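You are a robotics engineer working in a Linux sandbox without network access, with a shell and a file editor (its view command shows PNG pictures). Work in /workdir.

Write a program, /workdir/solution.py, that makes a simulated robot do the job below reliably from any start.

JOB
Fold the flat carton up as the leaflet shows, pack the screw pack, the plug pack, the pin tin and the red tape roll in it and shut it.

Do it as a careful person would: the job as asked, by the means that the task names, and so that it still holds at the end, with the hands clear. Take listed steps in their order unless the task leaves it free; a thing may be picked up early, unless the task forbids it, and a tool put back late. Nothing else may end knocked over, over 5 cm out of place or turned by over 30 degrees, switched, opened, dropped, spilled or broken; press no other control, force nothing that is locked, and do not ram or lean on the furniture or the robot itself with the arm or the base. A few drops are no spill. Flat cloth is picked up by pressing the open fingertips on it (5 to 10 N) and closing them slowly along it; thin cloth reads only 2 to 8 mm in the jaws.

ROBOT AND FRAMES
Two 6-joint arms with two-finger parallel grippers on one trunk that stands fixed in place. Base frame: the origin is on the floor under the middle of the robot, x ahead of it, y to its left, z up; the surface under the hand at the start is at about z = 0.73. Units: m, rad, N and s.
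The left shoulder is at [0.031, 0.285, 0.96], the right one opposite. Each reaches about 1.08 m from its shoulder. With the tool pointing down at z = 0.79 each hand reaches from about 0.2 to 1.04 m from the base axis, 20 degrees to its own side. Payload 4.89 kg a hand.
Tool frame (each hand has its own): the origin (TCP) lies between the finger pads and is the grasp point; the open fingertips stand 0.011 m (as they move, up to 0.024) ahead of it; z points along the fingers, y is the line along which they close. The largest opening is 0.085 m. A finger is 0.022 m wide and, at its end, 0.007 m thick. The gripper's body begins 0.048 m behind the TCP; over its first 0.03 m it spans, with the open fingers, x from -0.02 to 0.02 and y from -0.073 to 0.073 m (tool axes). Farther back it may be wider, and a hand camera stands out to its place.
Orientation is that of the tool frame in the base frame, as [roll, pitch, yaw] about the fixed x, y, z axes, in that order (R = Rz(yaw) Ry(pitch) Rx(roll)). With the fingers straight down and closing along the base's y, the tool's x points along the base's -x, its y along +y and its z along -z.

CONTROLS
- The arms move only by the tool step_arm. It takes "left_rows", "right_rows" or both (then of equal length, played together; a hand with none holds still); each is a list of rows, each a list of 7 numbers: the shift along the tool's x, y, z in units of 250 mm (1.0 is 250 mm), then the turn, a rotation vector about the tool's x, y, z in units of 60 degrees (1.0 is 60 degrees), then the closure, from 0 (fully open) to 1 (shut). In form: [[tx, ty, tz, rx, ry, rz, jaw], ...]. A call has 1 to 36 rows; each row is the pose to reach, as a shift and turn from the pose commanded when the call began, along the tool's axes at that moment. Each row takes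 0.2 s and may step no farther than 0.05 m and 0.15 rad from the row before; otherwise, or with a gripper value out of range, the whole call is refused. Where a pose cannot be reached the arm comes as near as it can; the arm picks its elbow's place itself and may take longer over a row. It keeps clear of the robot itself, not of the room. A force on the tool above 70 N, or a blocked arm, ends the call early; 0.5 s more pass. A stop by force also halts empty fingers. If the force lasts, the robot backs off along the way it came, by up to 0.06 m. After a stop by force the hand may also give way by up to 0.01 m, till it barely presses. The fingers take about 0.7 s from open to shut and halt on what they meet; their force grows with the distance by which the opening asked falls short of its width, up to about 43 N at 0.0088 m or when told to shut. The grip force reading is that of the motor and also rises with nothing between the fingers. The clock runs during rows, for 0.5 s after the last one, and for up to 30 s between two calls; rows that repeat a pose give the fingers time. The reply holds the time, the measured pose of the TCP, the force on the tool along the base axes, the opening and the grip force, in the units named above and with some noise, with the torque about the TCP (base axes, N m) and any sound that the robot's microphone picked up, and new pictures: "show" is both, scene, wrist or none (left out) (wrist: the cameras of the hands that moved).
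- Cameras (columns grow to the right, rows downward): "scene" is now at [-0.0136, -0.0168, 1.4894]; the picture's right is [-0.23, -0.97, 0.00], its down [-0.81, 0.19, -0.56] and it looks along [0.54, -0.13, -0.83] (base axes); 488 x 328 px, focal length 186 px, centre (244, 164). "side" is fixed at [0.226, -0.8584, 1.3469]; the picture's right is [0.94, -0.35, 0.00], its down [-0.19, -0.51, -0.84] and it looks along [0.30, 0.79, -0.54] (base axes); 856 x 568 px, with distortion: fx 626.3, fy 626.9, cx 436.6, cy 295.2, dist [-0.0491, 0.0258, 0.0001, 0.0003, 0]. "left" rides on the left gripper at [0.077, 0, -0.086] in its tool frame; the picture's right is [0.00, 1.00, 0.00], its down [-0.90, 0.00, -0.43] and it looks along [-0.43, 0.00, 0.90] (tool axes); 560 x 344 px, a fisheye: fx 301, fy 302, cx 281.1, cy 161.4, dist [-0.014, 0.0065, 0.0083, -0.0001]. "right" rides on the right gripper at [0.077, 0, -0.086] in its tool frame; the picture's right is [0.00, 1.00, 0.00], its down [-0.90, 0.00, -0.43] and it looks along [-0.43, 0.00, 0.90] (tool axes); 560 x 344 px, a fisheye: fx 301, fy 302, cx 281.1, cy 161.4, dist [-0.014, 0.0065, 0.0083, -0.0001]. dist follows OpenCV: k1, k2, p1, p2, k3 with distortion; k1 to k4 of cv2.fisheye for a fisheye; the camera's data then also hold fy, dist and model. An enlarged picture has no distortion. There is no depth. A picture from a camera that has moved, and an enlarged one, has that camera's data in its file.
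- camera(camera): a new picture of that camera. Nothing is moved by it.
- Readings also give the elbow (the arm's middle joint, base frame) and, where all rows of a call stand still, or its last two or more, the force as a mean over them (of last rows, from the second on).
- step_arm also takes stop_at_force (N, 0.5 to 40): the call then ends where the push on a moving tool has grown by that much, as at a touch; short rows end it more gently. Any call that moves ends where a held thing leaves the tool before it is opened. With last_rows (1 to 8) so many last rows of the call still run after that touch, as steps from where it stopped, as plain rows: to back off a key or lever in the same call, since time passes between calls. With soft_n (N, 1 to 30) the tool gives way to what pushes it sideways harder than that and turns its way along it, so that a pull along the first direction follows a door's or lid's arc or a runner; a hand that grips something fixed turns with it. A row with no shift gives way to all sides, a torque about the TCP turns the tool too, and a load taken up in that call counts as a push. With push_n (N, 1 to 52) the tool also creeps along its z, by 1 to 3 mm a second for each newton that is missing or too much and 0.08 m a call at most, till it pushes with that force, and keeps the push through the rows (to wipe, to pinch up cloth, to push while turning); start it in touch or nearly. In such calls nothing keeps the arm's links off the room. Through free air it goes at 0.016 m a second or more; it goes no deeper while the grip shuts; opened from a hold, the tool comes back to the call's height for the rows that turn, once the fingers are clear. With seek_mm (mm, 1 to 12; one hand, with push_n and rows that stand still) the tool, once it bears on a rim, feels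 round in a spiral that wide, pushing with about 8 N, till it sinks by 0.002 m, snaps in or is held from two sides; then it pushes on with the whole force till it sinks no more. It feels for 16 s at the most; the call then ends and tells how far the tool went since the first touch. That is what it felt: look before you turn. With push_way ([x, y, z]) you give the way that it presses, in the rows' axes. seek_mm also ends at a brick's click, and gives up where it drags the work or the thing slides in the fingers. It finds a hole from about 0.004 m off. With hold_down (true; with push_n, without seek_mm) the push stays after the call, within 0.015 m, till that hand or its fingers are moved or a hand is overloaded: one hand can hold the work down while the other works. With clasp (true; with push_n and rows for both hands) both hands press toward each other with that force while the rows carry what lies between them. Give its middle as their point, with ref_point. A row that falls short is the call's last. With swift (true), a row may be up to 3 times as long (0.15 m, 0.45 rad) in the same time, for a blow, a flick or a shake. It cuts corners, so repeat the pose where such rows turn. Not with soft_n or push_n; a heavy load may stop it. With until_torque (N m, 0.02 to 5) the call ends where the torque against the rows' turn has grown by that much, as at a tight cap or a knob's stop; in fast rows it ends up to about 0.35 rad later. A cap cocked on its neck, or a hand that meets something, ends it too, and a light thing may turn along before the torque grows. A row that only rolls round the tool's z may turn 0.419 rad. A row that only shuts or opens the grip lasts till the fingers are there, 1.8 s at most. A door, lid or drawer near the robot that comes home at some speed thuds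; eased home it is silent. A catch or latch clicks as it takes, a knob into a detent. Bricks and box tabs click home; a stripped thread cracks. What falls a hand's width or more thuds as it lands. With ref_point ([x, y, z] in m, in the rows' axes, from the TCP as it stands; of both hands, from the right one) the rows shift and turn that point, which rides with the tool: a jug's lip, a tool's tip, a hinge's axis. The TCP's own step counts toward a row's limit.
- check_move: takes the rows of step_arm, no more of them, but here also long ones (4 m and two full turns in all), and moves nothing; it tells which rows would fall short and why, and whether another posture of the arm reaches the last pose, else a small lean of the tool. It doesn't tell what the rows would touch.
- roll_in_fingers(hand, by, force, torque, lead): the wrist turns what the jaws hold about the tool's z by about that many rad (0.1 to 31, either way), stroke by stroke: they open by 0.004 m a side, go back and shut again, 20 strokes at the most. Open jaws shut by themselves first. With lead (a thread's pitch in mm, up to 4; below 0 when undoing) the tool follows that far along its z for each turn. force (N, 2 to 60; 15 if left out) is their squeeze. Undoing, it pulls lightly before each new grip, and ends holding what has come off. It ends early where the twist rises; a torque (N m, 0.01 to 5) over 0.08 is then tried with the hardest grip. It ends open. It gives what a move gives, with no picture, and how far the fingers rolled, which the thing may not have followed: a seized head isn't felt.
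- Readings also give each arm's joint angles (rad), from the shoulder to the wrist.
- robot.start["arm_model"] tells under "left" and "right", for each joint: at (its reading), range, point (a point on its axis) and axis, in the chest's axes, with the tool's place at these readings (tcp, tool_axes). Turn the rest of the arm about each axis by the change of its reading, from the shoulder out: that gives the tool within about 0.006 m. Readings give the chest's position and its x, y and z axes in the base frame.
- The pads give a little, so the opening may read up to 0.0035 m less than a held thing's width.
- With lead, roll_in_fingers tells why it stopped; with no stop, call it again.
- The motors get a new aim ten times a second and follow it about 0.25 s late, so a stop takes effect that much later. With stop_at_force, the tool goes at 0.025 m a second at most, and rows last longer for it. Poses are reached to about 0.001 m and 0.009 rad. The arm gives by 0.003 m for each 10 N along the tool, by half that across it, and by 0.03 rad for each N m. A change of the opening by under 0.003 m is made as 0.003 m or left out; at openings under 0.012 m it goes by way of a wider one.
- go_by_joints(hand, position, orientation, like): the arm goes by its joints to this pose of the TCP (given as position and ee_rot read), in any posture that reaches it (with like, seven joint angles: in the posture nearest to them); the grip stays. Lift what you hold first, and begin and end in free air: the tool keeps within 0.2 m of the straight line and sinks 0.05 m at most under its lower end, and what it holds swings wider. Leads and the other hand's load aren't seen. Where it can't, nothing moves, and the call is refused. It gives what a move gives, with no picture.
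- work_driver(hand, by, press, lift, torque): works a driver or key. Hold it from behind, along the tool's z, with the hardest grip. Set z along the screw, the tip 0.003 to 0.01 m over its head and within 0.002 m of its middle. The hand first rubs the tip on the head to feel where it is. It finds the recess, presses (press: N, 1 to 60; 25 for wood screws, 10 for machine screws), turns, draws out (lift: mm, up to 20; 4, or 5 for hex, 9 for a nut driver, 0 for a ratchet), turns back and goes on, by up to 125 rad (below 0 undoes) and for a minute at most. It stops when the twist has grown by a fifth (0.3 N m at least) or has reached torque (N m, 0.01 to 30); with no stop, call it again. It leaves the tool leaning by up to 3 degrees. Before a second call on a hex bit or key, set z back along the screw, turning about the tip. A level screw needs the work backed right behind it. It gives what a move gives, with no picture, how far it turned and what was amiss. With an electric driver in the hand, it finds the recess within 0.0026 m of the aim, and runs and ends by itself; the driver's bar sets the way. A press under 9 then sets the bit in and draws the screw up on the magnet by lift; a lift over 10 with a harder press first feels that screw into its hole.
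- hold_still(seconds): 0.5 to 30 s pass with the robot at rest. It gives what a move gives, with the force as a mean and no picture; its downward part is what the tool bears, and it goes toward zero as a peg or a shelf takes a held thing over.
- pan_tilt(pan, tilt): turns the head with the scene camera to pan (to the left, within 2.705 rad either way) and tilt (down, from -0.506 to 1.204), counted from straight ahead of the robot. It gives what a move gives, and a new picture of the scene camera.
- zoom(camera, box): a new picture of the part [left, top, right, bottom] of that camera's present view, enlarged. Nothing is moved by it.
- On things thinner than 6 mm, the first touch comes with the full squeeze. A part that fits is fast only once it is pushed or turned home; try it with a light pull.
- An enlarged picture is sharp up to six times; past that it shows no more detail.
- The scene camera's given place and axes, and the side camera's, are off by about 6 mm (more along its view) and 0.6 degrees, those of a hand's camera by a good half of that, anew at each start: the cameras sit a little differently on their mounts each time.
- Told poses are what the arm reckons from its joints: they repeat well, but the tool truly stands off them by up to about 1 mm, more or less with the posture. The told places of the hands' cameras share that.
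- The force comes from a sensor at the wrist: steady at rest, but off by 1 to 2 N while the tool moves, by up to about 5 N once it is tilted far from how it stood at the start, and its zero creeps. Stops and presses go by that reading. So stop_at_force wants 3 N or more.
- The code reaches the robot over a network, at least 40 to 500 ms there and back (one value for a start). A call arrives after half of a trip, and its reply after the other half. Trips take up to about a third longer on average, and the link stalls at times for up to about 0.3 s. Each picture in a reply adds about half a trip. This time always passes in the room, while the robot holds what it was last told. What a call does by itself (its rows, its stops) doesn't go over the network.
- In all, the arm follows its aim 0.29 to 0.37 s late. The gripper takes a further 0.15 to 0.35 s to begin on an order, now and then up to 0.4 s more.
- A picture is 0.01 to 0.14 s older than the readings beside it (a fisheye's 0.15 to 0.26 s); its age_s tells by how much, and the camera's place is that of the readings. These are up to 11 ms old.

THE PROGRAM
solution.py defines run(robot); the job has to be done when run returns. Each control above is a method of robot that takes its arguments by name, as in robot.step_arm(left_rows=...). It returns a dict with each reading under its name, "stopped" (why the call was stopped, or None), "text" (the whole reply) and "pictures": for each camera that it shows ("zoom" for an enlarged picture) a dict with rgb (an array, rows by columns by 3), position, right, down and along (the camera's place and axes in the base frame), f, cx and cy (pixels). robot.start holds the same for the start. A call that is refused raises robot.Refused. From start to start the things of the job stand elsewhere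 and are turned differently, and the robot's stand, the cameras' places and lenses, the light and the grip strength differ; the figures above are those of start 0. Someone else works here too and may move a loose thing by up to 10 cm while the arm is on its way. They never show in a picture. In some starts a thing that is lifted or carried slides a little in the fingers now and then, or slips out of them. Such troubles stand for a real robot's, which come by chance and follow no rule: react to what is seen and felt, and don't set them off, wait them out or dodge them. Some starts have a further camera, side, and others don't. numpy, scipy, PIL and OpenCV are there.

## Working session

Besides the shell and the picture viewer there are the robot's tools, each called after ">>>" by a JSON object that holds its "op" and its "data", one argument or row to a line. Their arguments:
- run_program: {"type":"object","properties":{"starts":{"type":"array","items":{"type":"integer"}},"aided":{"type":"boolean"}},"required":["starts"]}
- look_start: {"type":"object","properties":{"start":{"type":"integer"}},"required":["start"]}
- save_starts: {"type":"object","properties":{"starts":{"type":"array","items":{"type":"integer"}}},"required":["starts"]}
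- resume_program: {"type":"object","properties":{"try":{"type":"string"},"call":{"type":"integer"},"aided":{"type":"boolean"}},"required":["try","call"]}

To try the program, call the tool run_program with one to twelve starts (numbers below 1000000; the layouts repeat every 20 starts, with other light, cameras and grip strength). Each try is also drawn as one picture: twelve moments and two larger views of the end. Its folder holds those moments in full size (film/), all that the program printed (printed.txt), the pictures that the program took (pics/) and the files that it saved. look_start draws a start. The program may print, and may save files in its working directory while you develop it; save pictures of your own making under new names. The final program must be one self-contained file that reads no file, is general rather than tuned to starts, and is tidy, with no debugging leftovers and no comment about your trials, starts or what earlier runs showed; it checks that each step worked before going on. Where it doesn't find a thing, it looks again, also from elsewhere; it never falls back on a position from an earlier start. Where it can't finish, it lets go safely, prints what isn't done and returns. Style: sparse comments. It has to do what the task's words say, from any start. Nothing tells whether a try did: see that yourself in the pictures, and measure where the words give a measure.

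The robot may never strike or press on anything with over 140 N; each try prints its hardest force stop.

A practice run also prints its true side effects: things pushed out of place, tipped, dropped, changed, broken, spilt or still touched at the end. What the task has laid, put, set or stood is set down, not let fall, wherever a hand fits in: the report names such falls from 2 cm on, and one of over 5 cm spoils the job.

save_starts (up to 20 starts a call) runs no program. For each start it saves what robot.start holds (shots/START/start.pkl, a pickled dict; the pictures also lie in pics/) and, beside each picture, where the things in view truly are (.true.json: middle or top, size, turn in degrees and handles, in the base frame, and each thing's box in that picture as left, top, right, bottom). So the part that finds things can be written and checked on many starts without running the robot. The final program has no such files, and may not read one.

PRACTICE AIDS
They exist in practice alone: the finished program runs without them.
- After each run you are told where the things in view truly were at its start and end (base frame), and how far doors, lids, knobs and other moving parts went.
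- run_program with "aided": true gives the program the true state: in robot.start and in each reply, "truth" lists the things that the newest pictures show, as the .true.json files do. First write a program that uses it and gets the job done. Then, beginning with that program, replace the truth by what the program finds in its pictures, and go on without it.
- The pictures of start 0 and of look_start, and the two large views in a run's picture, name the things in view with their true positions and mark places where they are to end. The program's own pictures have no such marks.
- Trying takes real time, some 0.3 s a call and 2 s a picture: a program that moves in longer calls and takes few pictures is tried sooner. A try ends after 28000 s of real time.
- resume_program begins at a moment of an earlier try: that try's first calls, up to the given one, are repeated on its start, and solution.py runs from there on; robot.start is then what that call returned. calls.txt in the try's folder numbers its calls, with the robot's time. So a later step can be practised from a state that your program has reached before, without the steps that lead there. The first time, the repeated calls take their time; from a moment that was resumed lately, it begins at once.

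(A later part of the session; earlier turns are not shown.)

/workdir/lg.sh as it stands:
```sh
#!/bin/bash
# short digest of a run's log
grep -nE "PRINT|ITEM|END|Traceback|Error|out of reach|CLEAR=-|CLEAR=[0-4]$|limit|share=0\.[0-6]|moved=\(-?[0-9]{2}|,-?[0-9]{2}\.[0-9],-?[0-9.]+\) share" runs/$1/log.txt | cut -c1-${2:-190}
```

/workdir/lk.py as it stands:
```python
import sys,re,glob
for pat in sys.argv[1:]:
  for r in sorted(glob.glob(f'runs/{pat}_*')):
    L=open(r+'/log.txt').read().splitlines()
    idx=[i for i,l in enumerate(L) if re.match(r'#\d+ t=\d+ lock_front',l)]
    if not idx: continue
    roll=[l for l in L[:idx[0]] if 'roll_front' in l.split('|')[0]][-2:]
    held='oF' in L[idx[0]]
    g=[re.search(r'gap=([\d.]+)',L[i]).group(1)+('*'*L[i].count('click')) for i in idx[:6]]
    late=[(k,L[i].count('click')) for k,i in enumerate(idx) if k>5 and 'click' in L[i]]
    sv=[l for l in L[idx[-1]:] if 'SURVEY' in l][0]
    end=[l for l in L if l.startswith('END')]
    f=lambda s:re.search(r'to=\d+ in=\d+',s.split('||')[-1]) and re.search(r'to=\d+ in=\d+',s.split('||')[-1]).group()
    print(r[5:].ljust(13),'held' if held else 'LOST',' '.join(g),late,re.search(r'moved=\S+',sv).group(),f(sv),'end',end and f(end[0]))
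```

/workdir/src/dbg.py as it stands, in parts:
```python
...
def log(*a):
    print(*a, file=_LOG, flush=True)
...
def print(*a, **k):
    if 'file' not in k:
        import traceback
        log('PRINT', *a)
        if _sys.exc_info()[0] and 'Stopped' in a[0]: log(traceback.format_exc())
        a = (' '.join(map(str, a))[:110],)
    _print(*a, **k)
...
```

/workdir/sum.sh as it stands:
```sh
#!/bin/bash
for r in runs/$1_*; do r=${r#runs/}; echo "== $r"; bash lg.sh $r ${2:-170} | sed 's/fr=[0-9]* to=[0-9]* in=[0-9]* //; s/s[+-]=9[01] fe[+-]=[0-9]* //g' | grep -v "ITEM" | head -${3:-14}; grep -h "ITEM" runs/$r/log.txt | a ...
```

>>> {"op": "run_program", "data": {
  "starts": [100,113,118,102,101,109],
  "aided": true
}}

```text
start 100: the program ran to its end; ended at 737 s after 251 calls; force stops 0; side effects: none; picture: runs/055_start100/film.png
truly, at the start (base frame, m): flat carton middle [0.435, -0.019, 0.743], turned 179.0 degrees; screw pack middle [0.62, 0.257, 0.749], turned -106.0 degrees; flat carton inside top [0.435, -0.021, 0.745], turned 179.0 degrees; plug pack middle [0.53, 0.293, 0.752], turned -166.0 degrees; pin tin middle [0.56, -0.468, 0.751], turned -23.0 degrees; red tape roll middle [0.435, -0.402, 0.751], turned -80.0 degrees; flat carton left front ear middle [0.549, 0.084, 0.743], turned to -0.0 degrees (shut 90.0, open 0.0); flat carton inner wall middle [0.438, 0.142, 0.743], turned to 0.0 degrees (shut 90.0, open 0.0); flat carton wall top middle [0.438, 0.114, 0.743], turned to 0.0 degrees (shut 90.0, open 0.0); flat carton front wall middle [0.437, 0.085, 0.743], turned to -0.0 degrees (shut 90.0, open 0.0); flat carton left side middle [0.547, -0.021, 0.743], turned to 0.0 degrees (shut 90.0, open 0.0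); flat carton leaflet middle [0.75, -0.027, 0.863], turned -88.0 degrees; flat carton right front ear middle [0.326, 0.088, 0.743], turned to -0.0 degrees (shut 90.0, open 0.0); flat carton left lid wing middle [0.532, -0.227, 0.743], turned to 0.0 degrees (shut 90.0, open 0.0); flat carton lid flap middle [0.429, -0.317, 0.743], turned to 0.0 degrees (shut 90.0, open 0.0); flat carton board middle [0.444, -0.091, 0.736], turned -91.0 degrees
truly, at the end (base frame, m): flat carton middle [0.437, -0.019, 0.743], turned 179.0 degrees; screw pack middle [0.478, 0.009, 0.755], turned 178.0 degrees; flat carton inside top [0.437, -0.021, 0.745], turned 179.0 degrees; plug pack middle [0.401, -0.049, 0.755], turned 89.0 degrees; pin tin middle [0.467, -0.052, 0.754], turned 34.0 degrees; red tape roll middle [0.407, 0.011, 0.754], turned -23.0 degrees; flat carton wall top middle [0.439, 0.057, 0.794], turned to 90.0 degrees (shut 90.0, open 0.0); flat carton back wall middle [0.435, -0.099, 0.769], turned to 87.7 degrees (shut 90.0, open 0.0); flat carton front wall middle [0.439, 0.06, 0.769], turned to 89.4 degrees (shut 90.0, open 0.0); flat carton left back ear middle [0.494, -0.096, 0.768], turned to 89.5 degrees (shut 90.0, open 0.0); flat carton inner wall middle [0.439, 0.053, 0.769], turned to 89.2 degrees (shut 90.0, open 0.0); flat carton left front ear middle [0.496, 0.056, 0.768], turned to 89.6 degrees (shut 90.0, open 0.0); flat carton right front ear middle [0.382, 0.058, 0.768], turned to 89.6 degrees (shut 90.0, open 0.0); flat carton right back ear middle [0.377, -0.093, 0.768], turned to 89.5 degrees (shut 90.0, open 0.0); flat carton lid flap middle [0.439, 0.049, 0.767], turned to 85.0 degrees (shut 90.0, open 0.0); flat carton board middle [0.444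, -0.091, 0.736], turned -91.0 degrees
truly, parts that move: flat carton left front ear turns from 90 (shut) to 0 (open) degrees: -0 at the start, -70.3 to 157.9 on the way, 89.6 at the end; flat carton inner wall turns from 90 (shut) to 0 (open) degrees: 0 at the start, 0 to 110.5 on the way, 89.2 at the end; flat carton wall top turns from 90 (shut) to 0 (open) degrees: 0 at the start, 0 to 98.4 on the way, 90 at the end; flat carton front wall turns from 90 (shut) to 0 (open) degrees: -0 at the start, -0 to 90.8 on the way, 89.4 at the end; flat carton left side turns from 90 (shut) to 0 (open) degrees: 0 at the start, 0 to 158.3 on the way, 90.5 at the end; flat carton right front ear turns from 90 (shut) to 0 (open) degrees: -0 at the start, -71.2 to 155.9 on the way, 89.6 at the end; flat carton left lid wing turns from 90 (shut) to 0 (open) degrees: 0 at the start, 0 to 167.8 on the way, 98.9 at the end; flat carton lid flap turns from 90 (shut) to 0 (open) degrees: 0 at the start, -3.2 to 113.9 on the way, 85 at the end
The carton is folded, packed and shut.

start 113: the program ran to its end; ended at 699 s after 254 calls; force stops 0; side effects: none; picture: runs/055_start113/film.png
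truly, at the start (base frame, m): flat carton middle [0.457, 0.064, 0.743], turned 179.0 degrees; screw pack middle [0.607, 0.357, 0.752], turned 15.0 degrees; flat carton inside top [0.457, 0.062, 0.745], turned 179.0 degrees; plug pack middle [0.486, 0.356, 0.752], turned 134.0 degrees; pin tin middle [0.566, -0.425, 0.747], turned -158.0 degrees; red tape roll middle [0.491, -0.37, 0.751], turned 164.0 degrees; flat carton left lid wing middle [0.553, -0.145, 0.743], turned to 0.0 degrees (shut 90.0, open 0.0); flat carton lid flap middle [0.45, -0.234, 0.743], turned to 0.0 degrees (shut 90.0, open 0.0); flat carton inner wall middle [0.461, 0.224, 0.743], turned to 0.0 degrees (shut 90.0, open 0.0); flat carton wall top middle [0.46, 0.196, 0.743], turned to 0.0 degrees (shut 90.0, open 0.0); flat carton left front ear middle [0.571, 0.166, 0.743], turned to -0.0 degrees (shut 90.0, open 0.0); flat carton front wall middle [0.459, 0.168, 0.743], turned to -0.0 degrees (shut 90.0, open 0.0); flat carton leaflet middle [0.764, -0.077, 0.863], turned -90.0 degrees; flat carton lid middle [0.452, -0.139, 0.743], turned to 0.0 degrees (shut 90.0, open 0.0); flat carton left back ear middle [0.566, -0.043, 0.743], turned to 0.0 degrees (shut 90.0, open 0.0); flat carton right front ear middle [0.348, 0.172, 0.743], turned to -0.0 degrees (shut 90.0, open 0.0)
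truly, at the end (base frame, m): flat carton middle [0.459, 0.064, 0.743], turned 178.0 degrees; screw pack middle [0.497, 0.091, 0.755], turned -92.0 degrees; flat carton inside top [0.459, 0.062, 0.745], turned 178.0 degrees; plug pack middle [0.421, 0.033, 0.755], turned 88.0 degrees; pin tin middle [0.489, 0.032, 0.754], turned 10.0 degrees; red tape roll middle [0.43, 0.092, 0.754], turned -93.0 degrees; flat carton wall top middle [0.461, 0.14, 0.793], turned to 90.7 degrees (shut 90.0, open 0.0); flat carton back wall middle [0.456, -0.016, 0.769], turned to 87.7 degrees (shut 90.0, open 0.0); flat carton front wall middle [0.461, 0.143, 0.769], turned to 89.4 degrees (shut 90.0, open 0.0); flat carton right front ear middle [0.405, 0.142, 0.768], turned to 89.6 degrees (shut 90.0, open 0.0); flat carton inner wall middle [0.461, 0.136, 0.769], turned to 88.5 degrees (shut 90.0, open 0.0); flat carton left back ear middle [0.514, -0.014, 0.768], turned to 89.5 degrees (shut 90.0, open 0.0); flat carton right back ear middle [0.399, -0.01, 0.768], turned to 89.5 degrees (shut 90.0, open 0.0); flat carton lid flap middle [0.461, 0.131, 0.766], turned to 84.8 degrees (shut 90.0, open 0.0); flat carton left front ear middle [0.518, 0.138, 0.768], turned to 89.6 degrees (shut 90.0, open 0.0); flat carton board middle [0.465, -0.008, 0.736], turned -91.0 degrees
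truly, parts that move: flat carton left lid wing turns from 90 (shut) to 0 (open) degrees: 0 at the start, 0 to 167.8 on the way, 98.7 at the end; flat carton lid flap turns from 90 (shut) to 0 (open) degrees: 0 at the start, -4.1 to 113.3 on the way, 84.8 at the end; flat carton inner wall turns from 90 (shut) to 0 (open) degrees: 0 at the start, 0 to 109.1 on the way, 88.5 at the end; flat carton wall top turns from 90 (shut) to 0 (open) degrees: 0 at the start, 0 to 98.3 on the way, 90.7 at the end; flat carton left front ear turns from 90 (shut) to 0 (open) degrees: -0 at the start, -71.1 to 158.7 on the way, 89.6 at the end; flat carton front wall turns from 90 (shut) to 0 (open) degrees: -0 at the start, -0 to 90.8 on the way, 89.4 at the end; flat carton lid turns from 90 (shut) to 0 (open) degrees: 0 at the start, -1 to 94.9 on the way, 94.9 at the end; flat carton left back ear turns from 90 (shut) to 0 (open) degrees: 0 at the start, -71 to 160.5 on the way, 89.5 at the end
The carton is folded, packed and shut.

start 118: the program ran to its end; ended at 845 s after 279 calls; force stops 0; side effects: none; picture: runs/055_start118/film.png
truly, at the start (base frame, m): flat carton middle [0.504, 0.033, 0.743], turned -179.0 degrees; screw pack middle [0.679, 0.339, 0.749], turned 163.0 degrees; flat carton inside top [0.505, 0.032, 0.745], turned -179.0 degrees; plug pack middle [0.487, 0.374, 0.748], turned 176.0 degrees; pin tin middle [0.689, -0.3, 0.749], turned -137.0 degrees; red tape roll middle [0.46, -0.355, 0.751], turned 24.0 degrees; flat carton left lid wing middle [0.611, -0.17, 0.743], turned to 0.0 degrees (shut 90.0, open 0.0); flat carton lid middle [0.51, -0.17, 0.743], turned to 0.0 degrees (shut 90.0, open 0.0); flat carton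 lid flap middle [0.512, -0.264, 0.743], turned to 0.0 degrees (shut 90.0, open 0.0); flat carton left back ear middle [0.619, -0.067, 0.743], turned to 0.0 degrees (shut 90.0, open 0.0); flat carton back wall middle [0.507, -0.071, 0.743], turned to -0.0 degrees (shut 90.0, open 0.0); flat carton leaflet middle [0.81, -0.034, 0.863], turned -88.0 degrees; flat carton board middle [0.516, -0.038, 0.736], turned -89.0 degrees; flat carton right lid wing middle [0.409, -0.176, 0.743], turned to 0.0 degrees (shut 90.0, open 0.0); flat carton inner wall middle [0.5, 0.194, 0.743], turned to 0.0 degrees (shut 90.0, open 0.0); flat carton wall top middle [0.501, 0.166, 0.743], turned to 0.0 degrees (shut 90.0, open 0.0)
truly, at the end (base frame, m): flat carton middle [0.507, 0.032, 0.743], turned -178.0 degrees; screw pack middle [0.543, 0.063, 0.755], turned 91.0 degrees; flat carton inside top [0.507, 0.03, 0.745], turned -178.0 degrees; plug pack middle [0.472, 0.0, 0.755], turned 92.0 degrees; pin tin middle [0.538, 0.002, 0.754], turned -52.0 degrees; red tape roll middle [0.474, 0.06, 0.754], turned 130.0 degrees; flat carton wall top middle [0.505, 0.108, 0.793], turned to 90.5 degrees (shut 90.0, open 0.0); flat carton right back ear middle [0.451, -0.045, 0.768], turned to 89.5 degrees (shut 90.0, open 0.0); flat carton back wall middle [0.509, -0.048, 0.769], turned to 87.7 degrees (shut 90.0, open 0.0); flat carton front wall middle [0.505, 0.111, 0.769], turned to 89.4 degrees (shut 90.0, open 0.0); flat carton right front ear middle [0.448, 0.106, 0.768], turned to 89.6 degrees (shut 90.0, open 0.0); flat carton inner wall middle [0.505, 0.104, 0.769], turned to 88.6 degrees (shut 90.0, open 0.0); flat carton lid flap middle [0.505, 0.1, 0.767], turned to 85.0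 degrees (shut 90.0, open 0.0); flat carton left front ear middle [0.561, 0.11, 0.768], turned to 89.6 degrees (shut 90.0, open 0.0); flat carton left back ear middle [0.567, -0.042, 0.768], turned to 89.5 degrees (shut 90.0, open 0.0); flat carton board middle [0.517, -0.038, 0.736], turned -89.0 degrees
truly, parts that move: flat carton left lid wing turns from 90 (shut) to 0 (open) degrees: 0 at the start, 0 to 167.3 on the way, 98.5 at the end; flat carton lid turns from 90 (shut) to 0 (open) degrees: 0 at the start, -1 to 94.7 on the way, 94.7 at the end; flat carton lid flap turns from 90 (shut) to 0 (open) degrees: 0 at the start, -0.8 to 116 on the way, 85 at the end; flat carton left back ear turns from 90 (shut) to 0 (open) degrees: 0 at the start, -70.2 to 161.3 on the way, 89.5 at the end; flat carton back wall turns from 90 (shut) to 0 (open) degrees: -0 at the start, -0 to 90.7 on the way, 87.7 at the end; flat carton right lid wing turns from 90 (shut) to 0 (open) degrees: 0 at the start, 0 to 166.1 on the way, 97.7 at the end; flat carton inner wall turns from 90 (shut) to 0 (open) degrees: 0 at the start, 0 to 109 on the way, 88.6 at the end; flat carton wall top turns from 90 (shut) to 0 (open) degrees: 0 at the start, 0 to 98.4 on the way, 90.5 at the end
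Trying again: the screw pack has moved
Trying again: the pin tin slipped
The carton is folded, packed and shut.

start 102: the program ran to its end; ended at 735 s after 252 calls; force stops 0; side effects: none; picture: runs/055_start102/film.png
truly, at the start (base frame, m): flat carton middle [0.423, -0.034, 0.743], turned -14.0 degrees; screw pack middle [0.49, 0.412, 0.752], turned 10.0 degrees; flat carton inside top [0.424, -0.033, 0.745], turned -14.0 degrees; plug pack middle [0.37, 0.332, 0.752], turned 11.0 degrees; pin tin middle [0.424, -0.284, 0.751], turned -162.0 degrees; red tape roll middle [0.579, -0.179, 0.751], turned 10.0 degrees; flat carton right front ear middle [0.505, -0.164, 0.743], turned to -0.0 degrees (shut 90.0, open 0.0); flat carton right side middle [0.531, -0.062, 0.743], turned to 0.0 degrees (shut 90.0, open 0.0); flat carton front wall middle [0.397, -0.135, 0.743], turned to -0.0 degrees (shut 90.0, open 0.0); flat carton wall top middle [0.39, -0.163, 0.743], turned to -0.0 degrees (shut 90.0, open 0.0); flat carton inner wall middle [0.383, -0.19, 0.743], turned to 0.0 degrees (shut 90.0, open 0.0); flat carton right back ear middle [0.557, 0.038, 0.743], turned to 0.0 degrees (shut 90.0, open 0.0); flat carton board middle [0.451, 0.017, 0.736], turned -89.0 degrees; flat carton lid flap middle [0.498, 0.254, 0.743], turned to 0.0 degrees (shut 90.0, open 0.0); flat carton left front ear middle [0.289, -0.108, 0.743], turned to -0.0 degrees (shut 90.0, open 0.0); flat carton back wall middle [0.449, 0.067, 0.743], turned to -0.0 degrees (shut 90.0, open 0.0)
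truly, at the end (base frame, m): flat carton middle [0.424, -0.032, 0.743], turned -14.0 degrees; screw pack middle [0.382, -0.051, 0.755], turned -104.0 degrees; flat carton inside top [0.425, -0.03, 0.745], turned -14.0 degrees; plug pack middle [0.466, -0.012, 0.755], turned -104.0 degrees; flat carton wall top middle [0.406, -0.106, 0.793], turned to 90.5 degrees (shut 90.0, open 0.0); flat carton right front ear middle [0.461, -0.12, 0.768], turned to 89.6 degrees (shut 90.0, open 0.0); flat carton left back ear middle [0.387, 0.056, 0.768], turned to 89.5 degrees (shut 90.0, open 0.0); flat carton back wall middle [0.444, 0.046, 0.769], turned to 87.6 degrees (shut 90.0, open 0.0); flat carton front wall middle [0.405, -0.109, 0.769], turned to 89.4 degrees (shut 90.0, open 0.0); flat carton inner wall middle [0.407, -0.102, 0.769], turned to 88.7 degrees (shut 90.0, open 0.0); flat carton lid flap middle [0.408, -0.098, 0.767], turned to 85.0 degrees (shut 90.0, open 0.0); flat carton right back ear middle [0.499, 0.027, 0.768], turned to 89.5 degrees (shut 90.0, open 0.0); flat carton left front ear middle [0.35, -0.092, 0.768], turned to 89.6 degrees (shut 90.0, open 0.0); flat carton board middle [0.451, 0.017, 0.736], turned -89.0 degrees; flat carton lid middle [0.426, -0.025, 0.79], turned to 94.7 degrees (shut 90.0, open 0.0); flat carton right side middle [0.508, -0.053, 0.769], turned to 91.1 degrees (shut 90.0, open 0.0)
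truly, parts that move: flat carton right front ear turns from 90 (shut) to 0 (open) degrees: -0 at the start, -71.4 to 160.3 on the way, 89.6 at the end; flat carton right side turns from 90 (shut) to 0 (open) degrees: 0 at the start, 0 to 158.7 on the way, 91.1 at the end; flat carton front wall turns from 90 (shut) to 0 (open) degrees: -0 at the start, -0 to 90.7 on the way, 89.4 at the end; flat carton wall top turns from 90 (shut) to 0 (open) degrees: -0 at the start, -0 to 98.4 on the way, 90.5 at the end; flat carton inner wall turns from 90 (shut) to 0 (open) degrees: 0 at the start, 0 to 108.6 on the way, 88.7 at the end; flat carton right back ear turns from 90 (shut) to 0 (open) degrees: 0 at the start, -71.3 to 161.7 on the way, 89.5 at the end; flat carton lid flap turns from 90 (shut) to 0 (open) degrees: 0 at the start, -3.5 to 114 on the way, 85 at the end; flat carton left front ear turns from 90 (shut) to 0 (open) degrees: -0 at the start, -72.4 to 156.4 on the way, 89.6 at the end
The carton is folded, packed and shut.

start 101: the program ran to its end; ended at 745 s after 257 calls; force stops 0; side effects: none; picture: runs/055_start101/film.png
truly, at the start (base frame, m): flat carton middle [0.537, 0.037, 0.743], turned -179.0 degrees; screw pack middle [0.795, 0.207, 0.75], turned -44.0 degrees; flat carton inside top [0.537, 0.036, 0.745], turned -179.0 degrees; plug pack middle [0.703, 0.329, 0.748], turned 63.0 degrees; pin tin middle [0.752, -0.28, 0.751], turned 30.0 degrees; red tape roll middle [0.772, -0.354, 0.751], turned 178.0 degrees; flat carton lid flap middle [0.545, -0.26, 0.743], turned to 0.0 degrees (shut 90.0, open 0.0); flat carton left lid wing middle [0.644, -0.166, 0.743], turned to 0.0 degrees (shut 90.0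, open 0.0); flat carton lid middle [0.542, -0.166, 0.743], turned to 0.0 degrees (shut 90.0, open 0.0); flat carton inner wall middle [0.533, 0.198, 0.743], turned to 0.0 degrees (shut 90.0, open 0.0); flat carton wall top middle [0.534, 0.17, 0.743], turned to -0.0 degrees (shut 90.0, open 0.0); flat carton front wall middle [0.535, 0.142, 0.743], turned to -0.0 degrees (shut 90.0, open 0.0); flat carton board middle [0.63, -0.088, 0.736], turned -90.0 degrees; flat carton left back ear middle [0.651, -0.063, 0.743], turned to 0.0 degrees (shut 90.0, open 0.0); flat carton left front ear middle [0.646, 0.145, 0.743], turned to -0.0 degrees (shut 90.0, open 0.0); flat carton right lid wing middle [0.441, -0.171, 0.743], turned to -0.0 degrees (shut 90.0, open 0.0)
truly, at the end (base frame, m): flat carton middle [0.538, 0.039, 0.743], turned -179.0 degrees; screw pack middle [0.575, 0.07, 0.755], turned -89.0 degrees; flat carton inside top [0.538, 0.037, 0.745], turned -179.0 degrees; plug pack middle [0.502, 0.008, 0.755], turned -90.0 degrees; pin tin middle [0.57, 0.008, 0.754], turned 136.0 degrees; red tape roll middle [0.507, 0.066, 0.754], turned -105.0 degrees; flat carton wall top middle [0.536, 0.115, 0.794], turned to 90.4 degrees (shut 90.0, open 0.0); flat carton right back ear middle [0.482, -0.037, 0.768], turned to 92.4 degrees (shut 90.0, open 0.0); flat carton right front ear middle [0.48, 0.114, 0.768], turned to 89.6 degrees (shut 90.0, open 0.0); flat carton front wall middle [0.536, 0.118, 0.769], turned to 89.4 degrees (shut 90.0, open 0.0); flat carton back wall middle [0.539, -0.041, 0.769], turned to 87.8 degrees (shut 90.0, open 0.0); flat carton inner wall middle [0.536, 0.111, 0.769], turned to 88.8 degrees (shut 90.0, open 0.0); flat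 carton lid flap middle [0.537, 0.107, 0.767], turned to 85.2 degrees (shut 90.0, open 0.0); flat carton left front ear middle [0.594, 0.116, 0.768], turned to 89.6 degrees (shut 90.0, open 0.0); flat carton left back ear middle [0.598, -0.035, 0.768], turned to 91.7 degrees (shut 90.0, open 0.0); flat carton board middle [0.63, -0.088, 0.736], turned -90.0 degrees
truly, parts that move: flat carton lid flap turns from 90 (shut) to 0 (open) degrees: 0 at the start, -3.7 to 114.3 on the way, 85.2 at the end; flat carton left lid wing turns from 90 (shut) to 0 (open) degrees: 0 at the start, 0 to 166.3 on the way, 98.5 at the end; flat carton lid turns from 90 (shut) to 0 (open) degrees: 0 at the start, -1 to 94.6 on the way, 94.6 at the end; flat carton inner wall turns from 90 (shut) to 0 (open) degrees: 0 at the start, 0 to 109.1 on the way, 88.8 at the end; flat carton wall top turns from 90 (shut) to 0 (open) degrees: -0 at the start, -0 to 98.3 on the way, 90.4 at the end; flat carton front wall turns from 90 (shut) to 0 (open) degrees: -0 at the start, -0 to 90.8 on the way, 89.4 at the end; flat carton left back ear turns from 90 (shut) to 0 (open) degrees: 0 at the start, -69.1 to 159.8 on the way, 91.7 at the end; flat carton left front ear turns from 90 (shut) to 0 (open) degrees: -0 at the start, -69.1 to 157.7 on the way, 89.6 at the end
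The carton is folded, packed and shut.

start 109: the program ran to its end; ended at 751 s after 270 calls; force stops 0; side effects: none; picture: runs/055_start109/film.png
truly, at the start (base frame, m): flat carton middle [0.581, 0.095, 0.743], turned 164.0 degrees; screw pack middle [0.51, 0.338, 0.752], turned -88.0 degrees; flat carton inside top [0.58, 0.094, 0.745], turned 164.0 degrees; plug pack middle [0.596, 0.384, 0.752], turned 37.0 degrees; pin tin middle [0.515, -0.322, 0.751], turned -31.0 degrees; red tape roll middle [0.677, -0.326, 0.751], turned 135.0 degrees; flat carton lid middle [0.525, -0.1, 0.743], turned to -0.0 degrees (shut 90.0, open 0.0); flat carton lid flap middle [0.499, -0.191, 0.743], turned to 0.0 degrees (shut 90.0, open 0.0); flat carton left lid wing middle [0.622, -0.131, 0.743], turned to 0.0 degrees (shut 90.0, open 0.0); flat carton right lid wing middle [0.427, -0.075, 0.743], turned to 0.0 degrees (shut 90.0, open 0.0); flat carton inner wall middle [0.625, 0.25, 0.743], turned to -0.0 degrees (shut 90.0, open 0.0); flat carton back wall middle [0.552, -0.005, 0.743], turned to -0.0 degrees (shut 90.0, open 0.0); flat carton right front ear middle [0.502, 0.227, 0.743], turned to -0.0 degrees (shut 90.0, open 0.0); flat carton wall top middle [0.617, 0.223, 0.743], turned to -0.0 degrees (shut 90.0, open 0.0); flat carton left back ear middle [0.66, -0.035, 0.743], turned to 0.0 degrees (shut 90.0, open 0.0); flat carton front wall middle [0.609, 0.196, 0.743], turned to -0.0 degrees (shut 90.0, open 0.0)
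truly, at the end (base frame, m): flat carton middle [0.582, 0.098, 0.743], turned 164.0 degrees; screw pack middle [0.626, 0.116, 0.755], turned -106.0 degrees; flat carton inside top [0.582, 0.096, 0.745], turned 164.0 degrees; plug pack middle [0.538, 0.075, 0.755], turned -106.0 degrees; pin tin middle [0.603, 0.06, 0.754], turned 43.0 degrees; red tape roll middle [0.56, 0.135, 0.754], turned -152.0 degrees; flat carton right front ear middle [0.549, 0.186, 0.768], turned to 89.6 degrees (shut 90.0, open 0.0); flat carton back wall middle [0.56, 0.021, 0.769], turned to 87.7 degrees (shut 90.0, open 0.0); flat carton right back ear middle [0.506, 0.041, 0.768], turned to 89.5 degrees (shut 90.0, open 0.0); flat carton wall top middle [0.603, 0.171, 0.793], turned to 90.9 degrees (shut 90.0, open 0.0); flat carton left back ear middle [0.617, 0.009, 0.768], turned to 89.5 degrees (shut 90.0, open 0.0); flat carton front wall middle [0.604, 0.174, 0.769], turned to 89.4 degrees (shut 90.0, open 0.0); flat carton inner wall middle [0.602, 0.167, 0.769], turned to 88.3 degrees (shut 90.0, open 0.0); flat carton lid flap middle [0.601, 0.163, 0.766], turned to 84.8 degrees (shut 90.0, open 0.0); flat carton board middle [0.577, 0.026, 0.736], turned -91.0 degrees; flat carton right side middle [0.5, 0.121, 0.769], turned to 91.4 degrees (shut 90.0, open 0.0)
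truly, parts that move: flat carton lid turns from 90 (shut) to 0 (open) degrees: -0 at the start, -0.9 to 94.9 on the way, 94.9 at the end; flat carton lid flap turns from 90 (shut) to 0 (open) degrees: 0 at the start, -1.2 to 116.2 on the way, 84.8 at the end; flat carton left lid wing turns from 90 (shut) to 0 (open) degrees: 0 at the start, 0 to 167.4 on the way, 98.1 at the end; flat carton right lid wing turns from 90 (shut) to 0 (open) degrees: 0 at the start, 0 to 166.3 on the way, 97.8 at the end; flat carton inner wall turns from 90 (shut) to 0 (open) degrees: -0 at the start, -0 to 109 on the way, 88.3 at the end; flat carton back wall turns from 90 (shut) to 0 (open) degrees: -0 at the start, -0 to 90.6 on the way, 87.7 at the end; flat carton right front ear turns from 90 (shut) to 0 (open) degrees: -0 at the start, -70.4 to 158.4 on the way, 89.6 at the end; flat carton wall top turns from 90 (shut) to 0 (open) degrees: -0 at the start, -0 to 98.4 on the way, 90.9 at the end
Trying again: the pin tin is not rightly between the fingers
The carton is folded, packed and shut.
```

View /workdir/runs/055_start109/film.png

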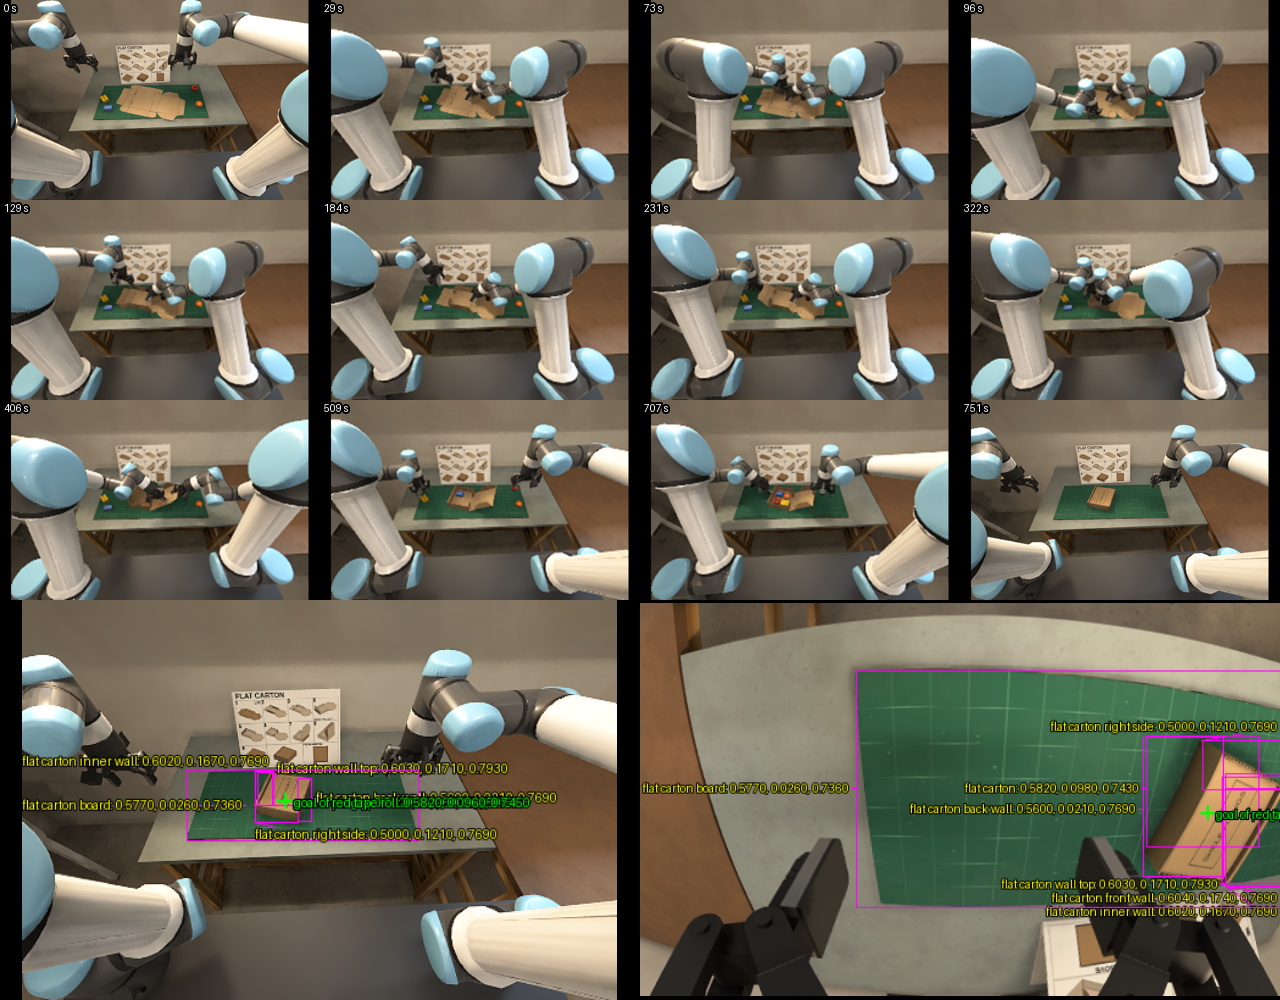

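```bash
cd /workdir; cp src/job.py src/job_055.py; cp src/pack.py src/pack_055.py; python3 lk.py 055; bash sum.sh 055 150 8 | grep -v "^[0-9]*:END"; ls pics | head -40
```

```text
055_start100  held 34.6 9.1 12.5 9.1 12.9 9.1** [] moved=(-0.5,-0.7,-0.1) to=94 in=85 end to=90 in=89
055_start101  held 30.4 9.4 12.9 9.4** 13.3 9.4 [] moved=(-0.5,-0.8,-0.2) to=94 in=85 end to=90 in=89
055_start102  held 31.2 9.1 12.9 9.1** 12.9 9.1 [] moved=(0.6,-0.6,0.1) to=94 in=85 end to=90 in=89
055_start109  held 31.6 9.2 12.9 9.2 12.9 9.2** [] moved=(0.2,-0.4,0.1) to=95 in=84 end to=91 in=88
055_start113  held 31.5 9.2 12.9 9.2** 12.9 9.2 [] moved=(-0.1,-0.6,-0.1) to=94 in=85 end to=91 in=88
055_start118  held 30.3 9.3 12.9 9.6** 12.9 9.6 [] moved=(-1.2,-0.2,0.3) to=94 in=85 end to=90 in=89
== 055_start100
263:PRINT The carton is folded, packed and shut.
share 0.19 share 0.39 share 1.00 share 0.98  GRASP room=65 yaw=13 gap=74  GRASP room=164 yaw=-15 gap=60  GRASP room=75 yaw=-30 gap=66  GRASP room=79 yaw=-30 gap=68 
== 055_start101
269:PRINT The carton is folded, packed and shut.
share 0.68 share 0.22 share 1.00 share 0.99  GRASP room=87 yaw=43 gap=58  GRASP room=146 yaw=-66 gap=60  GRASP room=13 yaw=15 gap=66  GRASP room=144 yaw=-15 gap=68 
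== 055_start102
265:PRINT The carton is folded, packed and shut.
share 0.41 share 0.34 share 0.99 share 1.00  GRASP room=80 yaw=-10 gap=58  GRASP room=29 yaw=-11 gap=60  GRASP room=74 yaw=-15 gap=66  GRASP room=38 yaw=-0 gap=68 
== 055_start109
223:PRINT Trying again: the pin tin is not rightly between the fingers
288:PRINT The carton is folded, packed and shut.
share 0.18 share 0.32 share 1.00 share 0.98 share 0.99  GRASP room=24 yaw=89 gap=58  GRASP room=112 yaw=-37 gap=60  GRASP room=109 yaw=-0 gap=66  GRASP room=31 yaw=0 gap=66  GRASP room=106 yaw=-0 gap=68 
== 055_start113
266:PRINT The carton is folded, packed and shut.
share 0.27 share 0.74 share 1.00 share 0.99  GRASP room=71 yaw=-15 gap=58  GRASP room=155 yaw=46 gap=60  GRASP room=41 yaw=75 gap=66  GRASP room=121 yaw=15 gap=68 
== 055_start118
182:PRINT Trying again: the screw pack has moved
238:PRINT Trying again: the pin tin slipped
303:PRINT The carton is folded, packed and shut.
share 0.73 share 0.78 share 0.14 share 0.69 share 0.83 share 0.98  GRASP room=114 yaw=13 gap=58  GRASP room=120 yaw=63 gap=58  GRASP room=216 yaw=-1 gap=60  GRASP room=73 yaw=0 gap=66  GRASP room=72 yaw=-0 gap=66  GRASP room=69 yaw=15 gap=68 
a.png
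all0.png
all1.png
ba.pkl
lay.png
leaf.png
m.png
m1.png
m2.png
rect.png
```

View /workdir/pics/leaf.png

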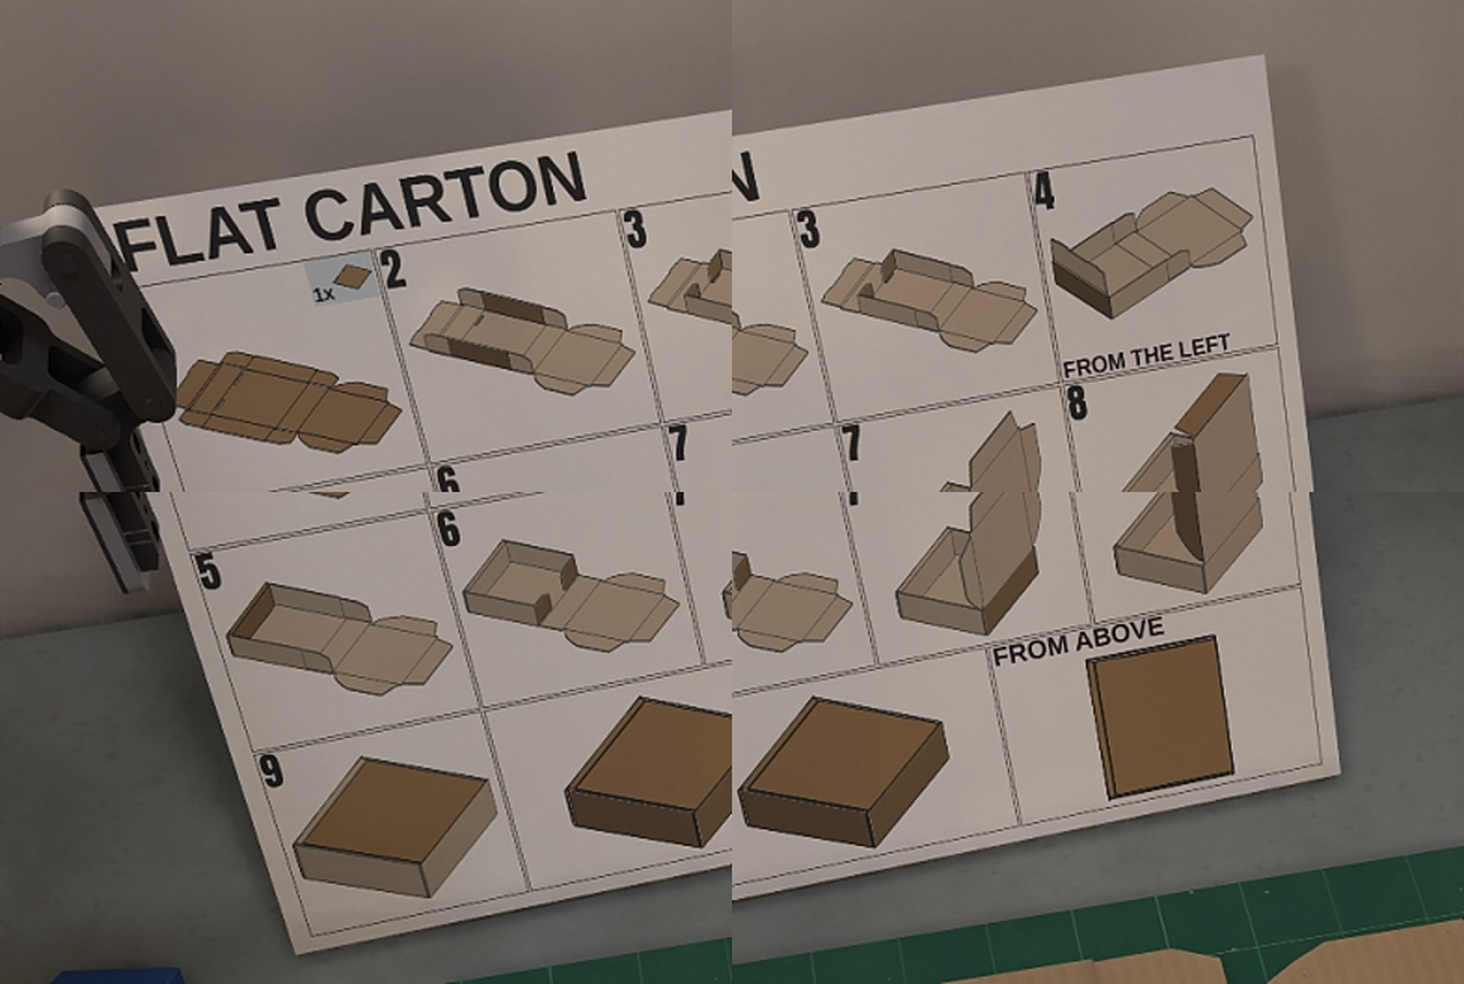

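```bash
cd /workdir; for a in "055_start109 is.not.rightly" "053_start116 is.not.rightly"; do set -- $a; n=$(grep -n "$2" runs/$1/log.txt | head -1 | cut -d: -f1); sed -n "$((n-8)),$((n+8))p" runs/$1/log.txt | sed 's/||.*//' | cut -c1-150; echo; done
```

```text
#204 t=565 look:573<examine:1026 | B tip=[-50.9, 423.2, 179.4] F=[0, 0, 0] gap=85.0
   ITEM pin tin right [ 0.515 -0.321  0.752] tilt 2 share 1.00 (array([-0.1, -0.8, -1.1]), 0)
   GRASP room=109 yaw=-0 gap=66
#205 t=570 look:573<take:1082 | B tip=[-49.3, 422.9, 58.7] F=[0, 0, 0] gap=66.1
#206 t=571 take:1087<pack:1170 | B tip=[-48.8, 423.1, 37.6] F=[0, 0, 0] gap=66.1
#207 t=573 touch:533<take:1088 | B tip=[-49.5, 422.8, 9.3] F=[0, 0, 0] gap=66.1
#208 t=575 grip:542<take:1092 | B tip=[-49.7, 422.9, 4.2] F=[0, 0, 0] gap=42.0
#209 t=577 grip:542<take:1093 | B tip=[-49.5, 422.9, 9.3] F=[0, 1, 0] gap=66.1
PRINT Trying again: the pin tin is not rightly between the fingers
#210 t=579 withdraw:568<attempt:1183 | B tip=[-47.7, 422.2, 140.0] F=[-1, 1, 0] gap=66.1
#211 t=584 look:573<look_over:594 | B tip=[29.1, 0.9, 159.3] F=[0, 0, 0] gap=85.0
   SURVEY moved=(-0.1,-0.9,-0.2) share=0.90 w+=100 w-=100 be+=84 be-=87 ba=35 li=0 fl=55 
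#212 t=588 look:573<look_over:594 | B tip=[29.1, 41.5, 158.6] F=[0, 0, 0] gap=85.0
   SURVEY moved=(0.1,-0.4,0.0) share=0.95 w+=101 w-=100 be+=84 be-=88 ba=35 li=-0 fl=55 
#213 t=592 look:573<look_over:594 | B tip=[28.7, -39.6, 159.1] F=[0, 0, 0] gap=85.0
   SURVEY moved=(0.2,0.2,0.1) share=0.90 w+=101 w-=102 be+=84 be-=88 ba=33 li=-1 fl=55 
#214 t=596 look:573<look_out:584 | F tip=[53.4, -57.4, 305.8] F=[-1, -1, -1] gap=83.2 | B tip=[-40.0, 269.4, 308.1] F=[0, 0, 1] gap=85.0

#239 t=710 look:569<examine:1016 | B tip=[71.3, 416.5, 181.1] F=[0, 0, 0] gap=82.8
   ITEM red tape roll right [ 0.494 -0.289  0.752] tilt 8 share 1.00 (array([ 0.8, -0.2, -1.4]), 0)
   GRASP room=104 yaw=-0 gap=68
#240 t=715 look:569<take:1072 | B tip=[72.8, 413.8, 60.0] F=[0, 0, 0] gap=67.7
#241 t=716 take:1077<pack:1146 | B tip=[71.3, 415.0, 37.1] F=[0, 0, 0] gap=67.7
#242 t=719 touch:529<take:1078 | B tip=[69.4, 415.2, 9.5] F=[0, 0, 0] gap=67.7
#243 t=720 grip:538<take:1082 | B tip=[69.0, 415.4, 4.2] F=[0, 0, 0] gap=43.6
#244 t=722 grip:538<take:1083 | B tip=[69.4, 415.3, 9.7] F=[0, 0, 0] gap=68.6
PRINT Trying again: the red tape roll is not rightly between the fingers
#245 t=725 withdraw:564<attempt:1159 | B tip=[75.2, 413.9, 139.4] F=[0, 0, 0] gap=68.6
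#246 t=729 look:569<look_over:590 | B tip=[27.3, -0.1, 160.1] F=[0, 0, 0] gap=84.2 ERR=2mm,0d
   SURVEY moved=(-0.1,-0.2,-0.0) share=1.00 w+=104 w-=107 be+=84 be-=88 ba=32 li=7 fl=55 
#247 t=734 look:569<look_over:590 | B tip=[28.6, 40.6, 158.6] F=[0, 0, 0] gap=84.2
   SURVEY moved=(-0.0,-0.4,-0.0) share=0.97 w+=105 w-=107 be+=84 be-=89 ba=32 li=7 fl=55 
#248 t=737 look:569<look_over:590 | B tip=[28.7, -40.3, 158.2] F=[0, 0, 0] gap=84.2
   SURVEY moved=(-0.1,0.8,0.1) share=0.88 w+=105 w-=108 be+=84 be-=89 ba=31 li=6 fl=55 
#249 t=742 look:569<look_out:580 | F tip=[-28.0, -36.4, 306.5] F=[-1, -1, 0] gap=83.2 | B tip=[5.2, 302.4, 305.9] F=[0, 1, 0] gap=84.2
```

```bash
cd /workdir; cat > slips.py <<'E'
import sys,re,glob
for r in sorted(glob.glob('runs/0[4-9]*_*')+glob.glob('runs/1*_*')):
    if r[5:8] < sys.argv[1]: continue
    try: L=open(r+'/log.txt').read().splitlines()
    except: continue
    for i,l in enumerate(L):
        if 'slipped' in l and l.startswith('PRINT'):
            g=[k for k in L[:i] if ' grip:' in k and 'take' in k][-1]; c=[k for k in L[:i] if k.startswith('#')][-1]
            t=lambda s:int(re.search(r't=(\d+)',s).group(1)); p=lambda s:re.search(r'tip=(\[.*?\])',s).group(1)
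            nxt=[k for k in L[i:] if 'ITEM' in k][:1]
            print(r[5:],l[23:34],p(g),'->',p(c),'dt',t(c)-t(g),c.split()[2][:9],(re.search(r'STOP.*',c) or [''])[0][5:62],'|',nxt and re.search(r'tilt \d+',nxt[0]).group())
E
python3 slips.py 042
```

```text
044_start8  pin tin sl [-172.5, 321.4, 3.7] -> [-172.3, 321.2, 84.9] dt 2 carry:103 stopped in row 6 (right hand): the held thing left the to | tilt 3
044_start8  pin tin sl [-102.7, 270.4, 3.7] -> [-154.4, 61.5, 84.1] dt 7 carry:103 stopped in row 31 (right hand): the held thing left the t | []
049_start10  screw pack [-51.7, -238.0, 3.9] -> [-51.9, -237.4, 36.1] dt 2 carry:110 stopped in row 6 (left hand): the held thing left the too | tilt 6
049_start10  pin tin sl [-11.1, 372.3, 4.3] -> [-11.5, 372.8, 35.6] dt 4 carry:110 stopped in row 17 (right hand): the held thing left the t | tilt 1
049_start19  screw pack [-7.7, 390.2, 4.4] -> [-7.5, 391.1, 35.8] dt 4 carry:110 stopped in row 17 (left hand): the held thing left the to | tilt 2
051_start8  plug pack  [-69.3, -389.6, 3.3] -> [-68.7, -389.2, 36.4] dt 3 carry:111 stopped in row 13 (left hand): the held thing left the to | tilt 13
053_start113  plug pack  [-20.5, -293.8, 9.0] -> [10.9, -118.8, 78.8] dt 4 carry:111 stopped in row 20 (left hand): the held thing left the to | tilt 6
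053_start113  plug pack  [6.0, -149.0, 7.9] -> [5.8, -148.7, 52.2] dt 2 carry:111 stopped in row 6 (left hand): the held thing left the too | tilt 7
053_start116  pin tin sl [-125.2, 424.3, -0.7] -> [-125.8, 423.9, 35.5] dt 3 carry:111 stopped in row 16 (right hand): the held thing left the t | tilt 18
053_start116  pin tin sl [-134.3, 435.0, -0.3] -> [-165.0, 382.5, 36.9] dt 5 carry:111 stopped in row 24 (right hand): the held thing left the t | tilt 6
055_start118  pin tin sl [-175.1, 338.3, 0.9] -> [-174.1, 338.6, 35.7] dt 2 carry:113 stopped in row 5 (right hand): the held thing left the to | tilt 19
```

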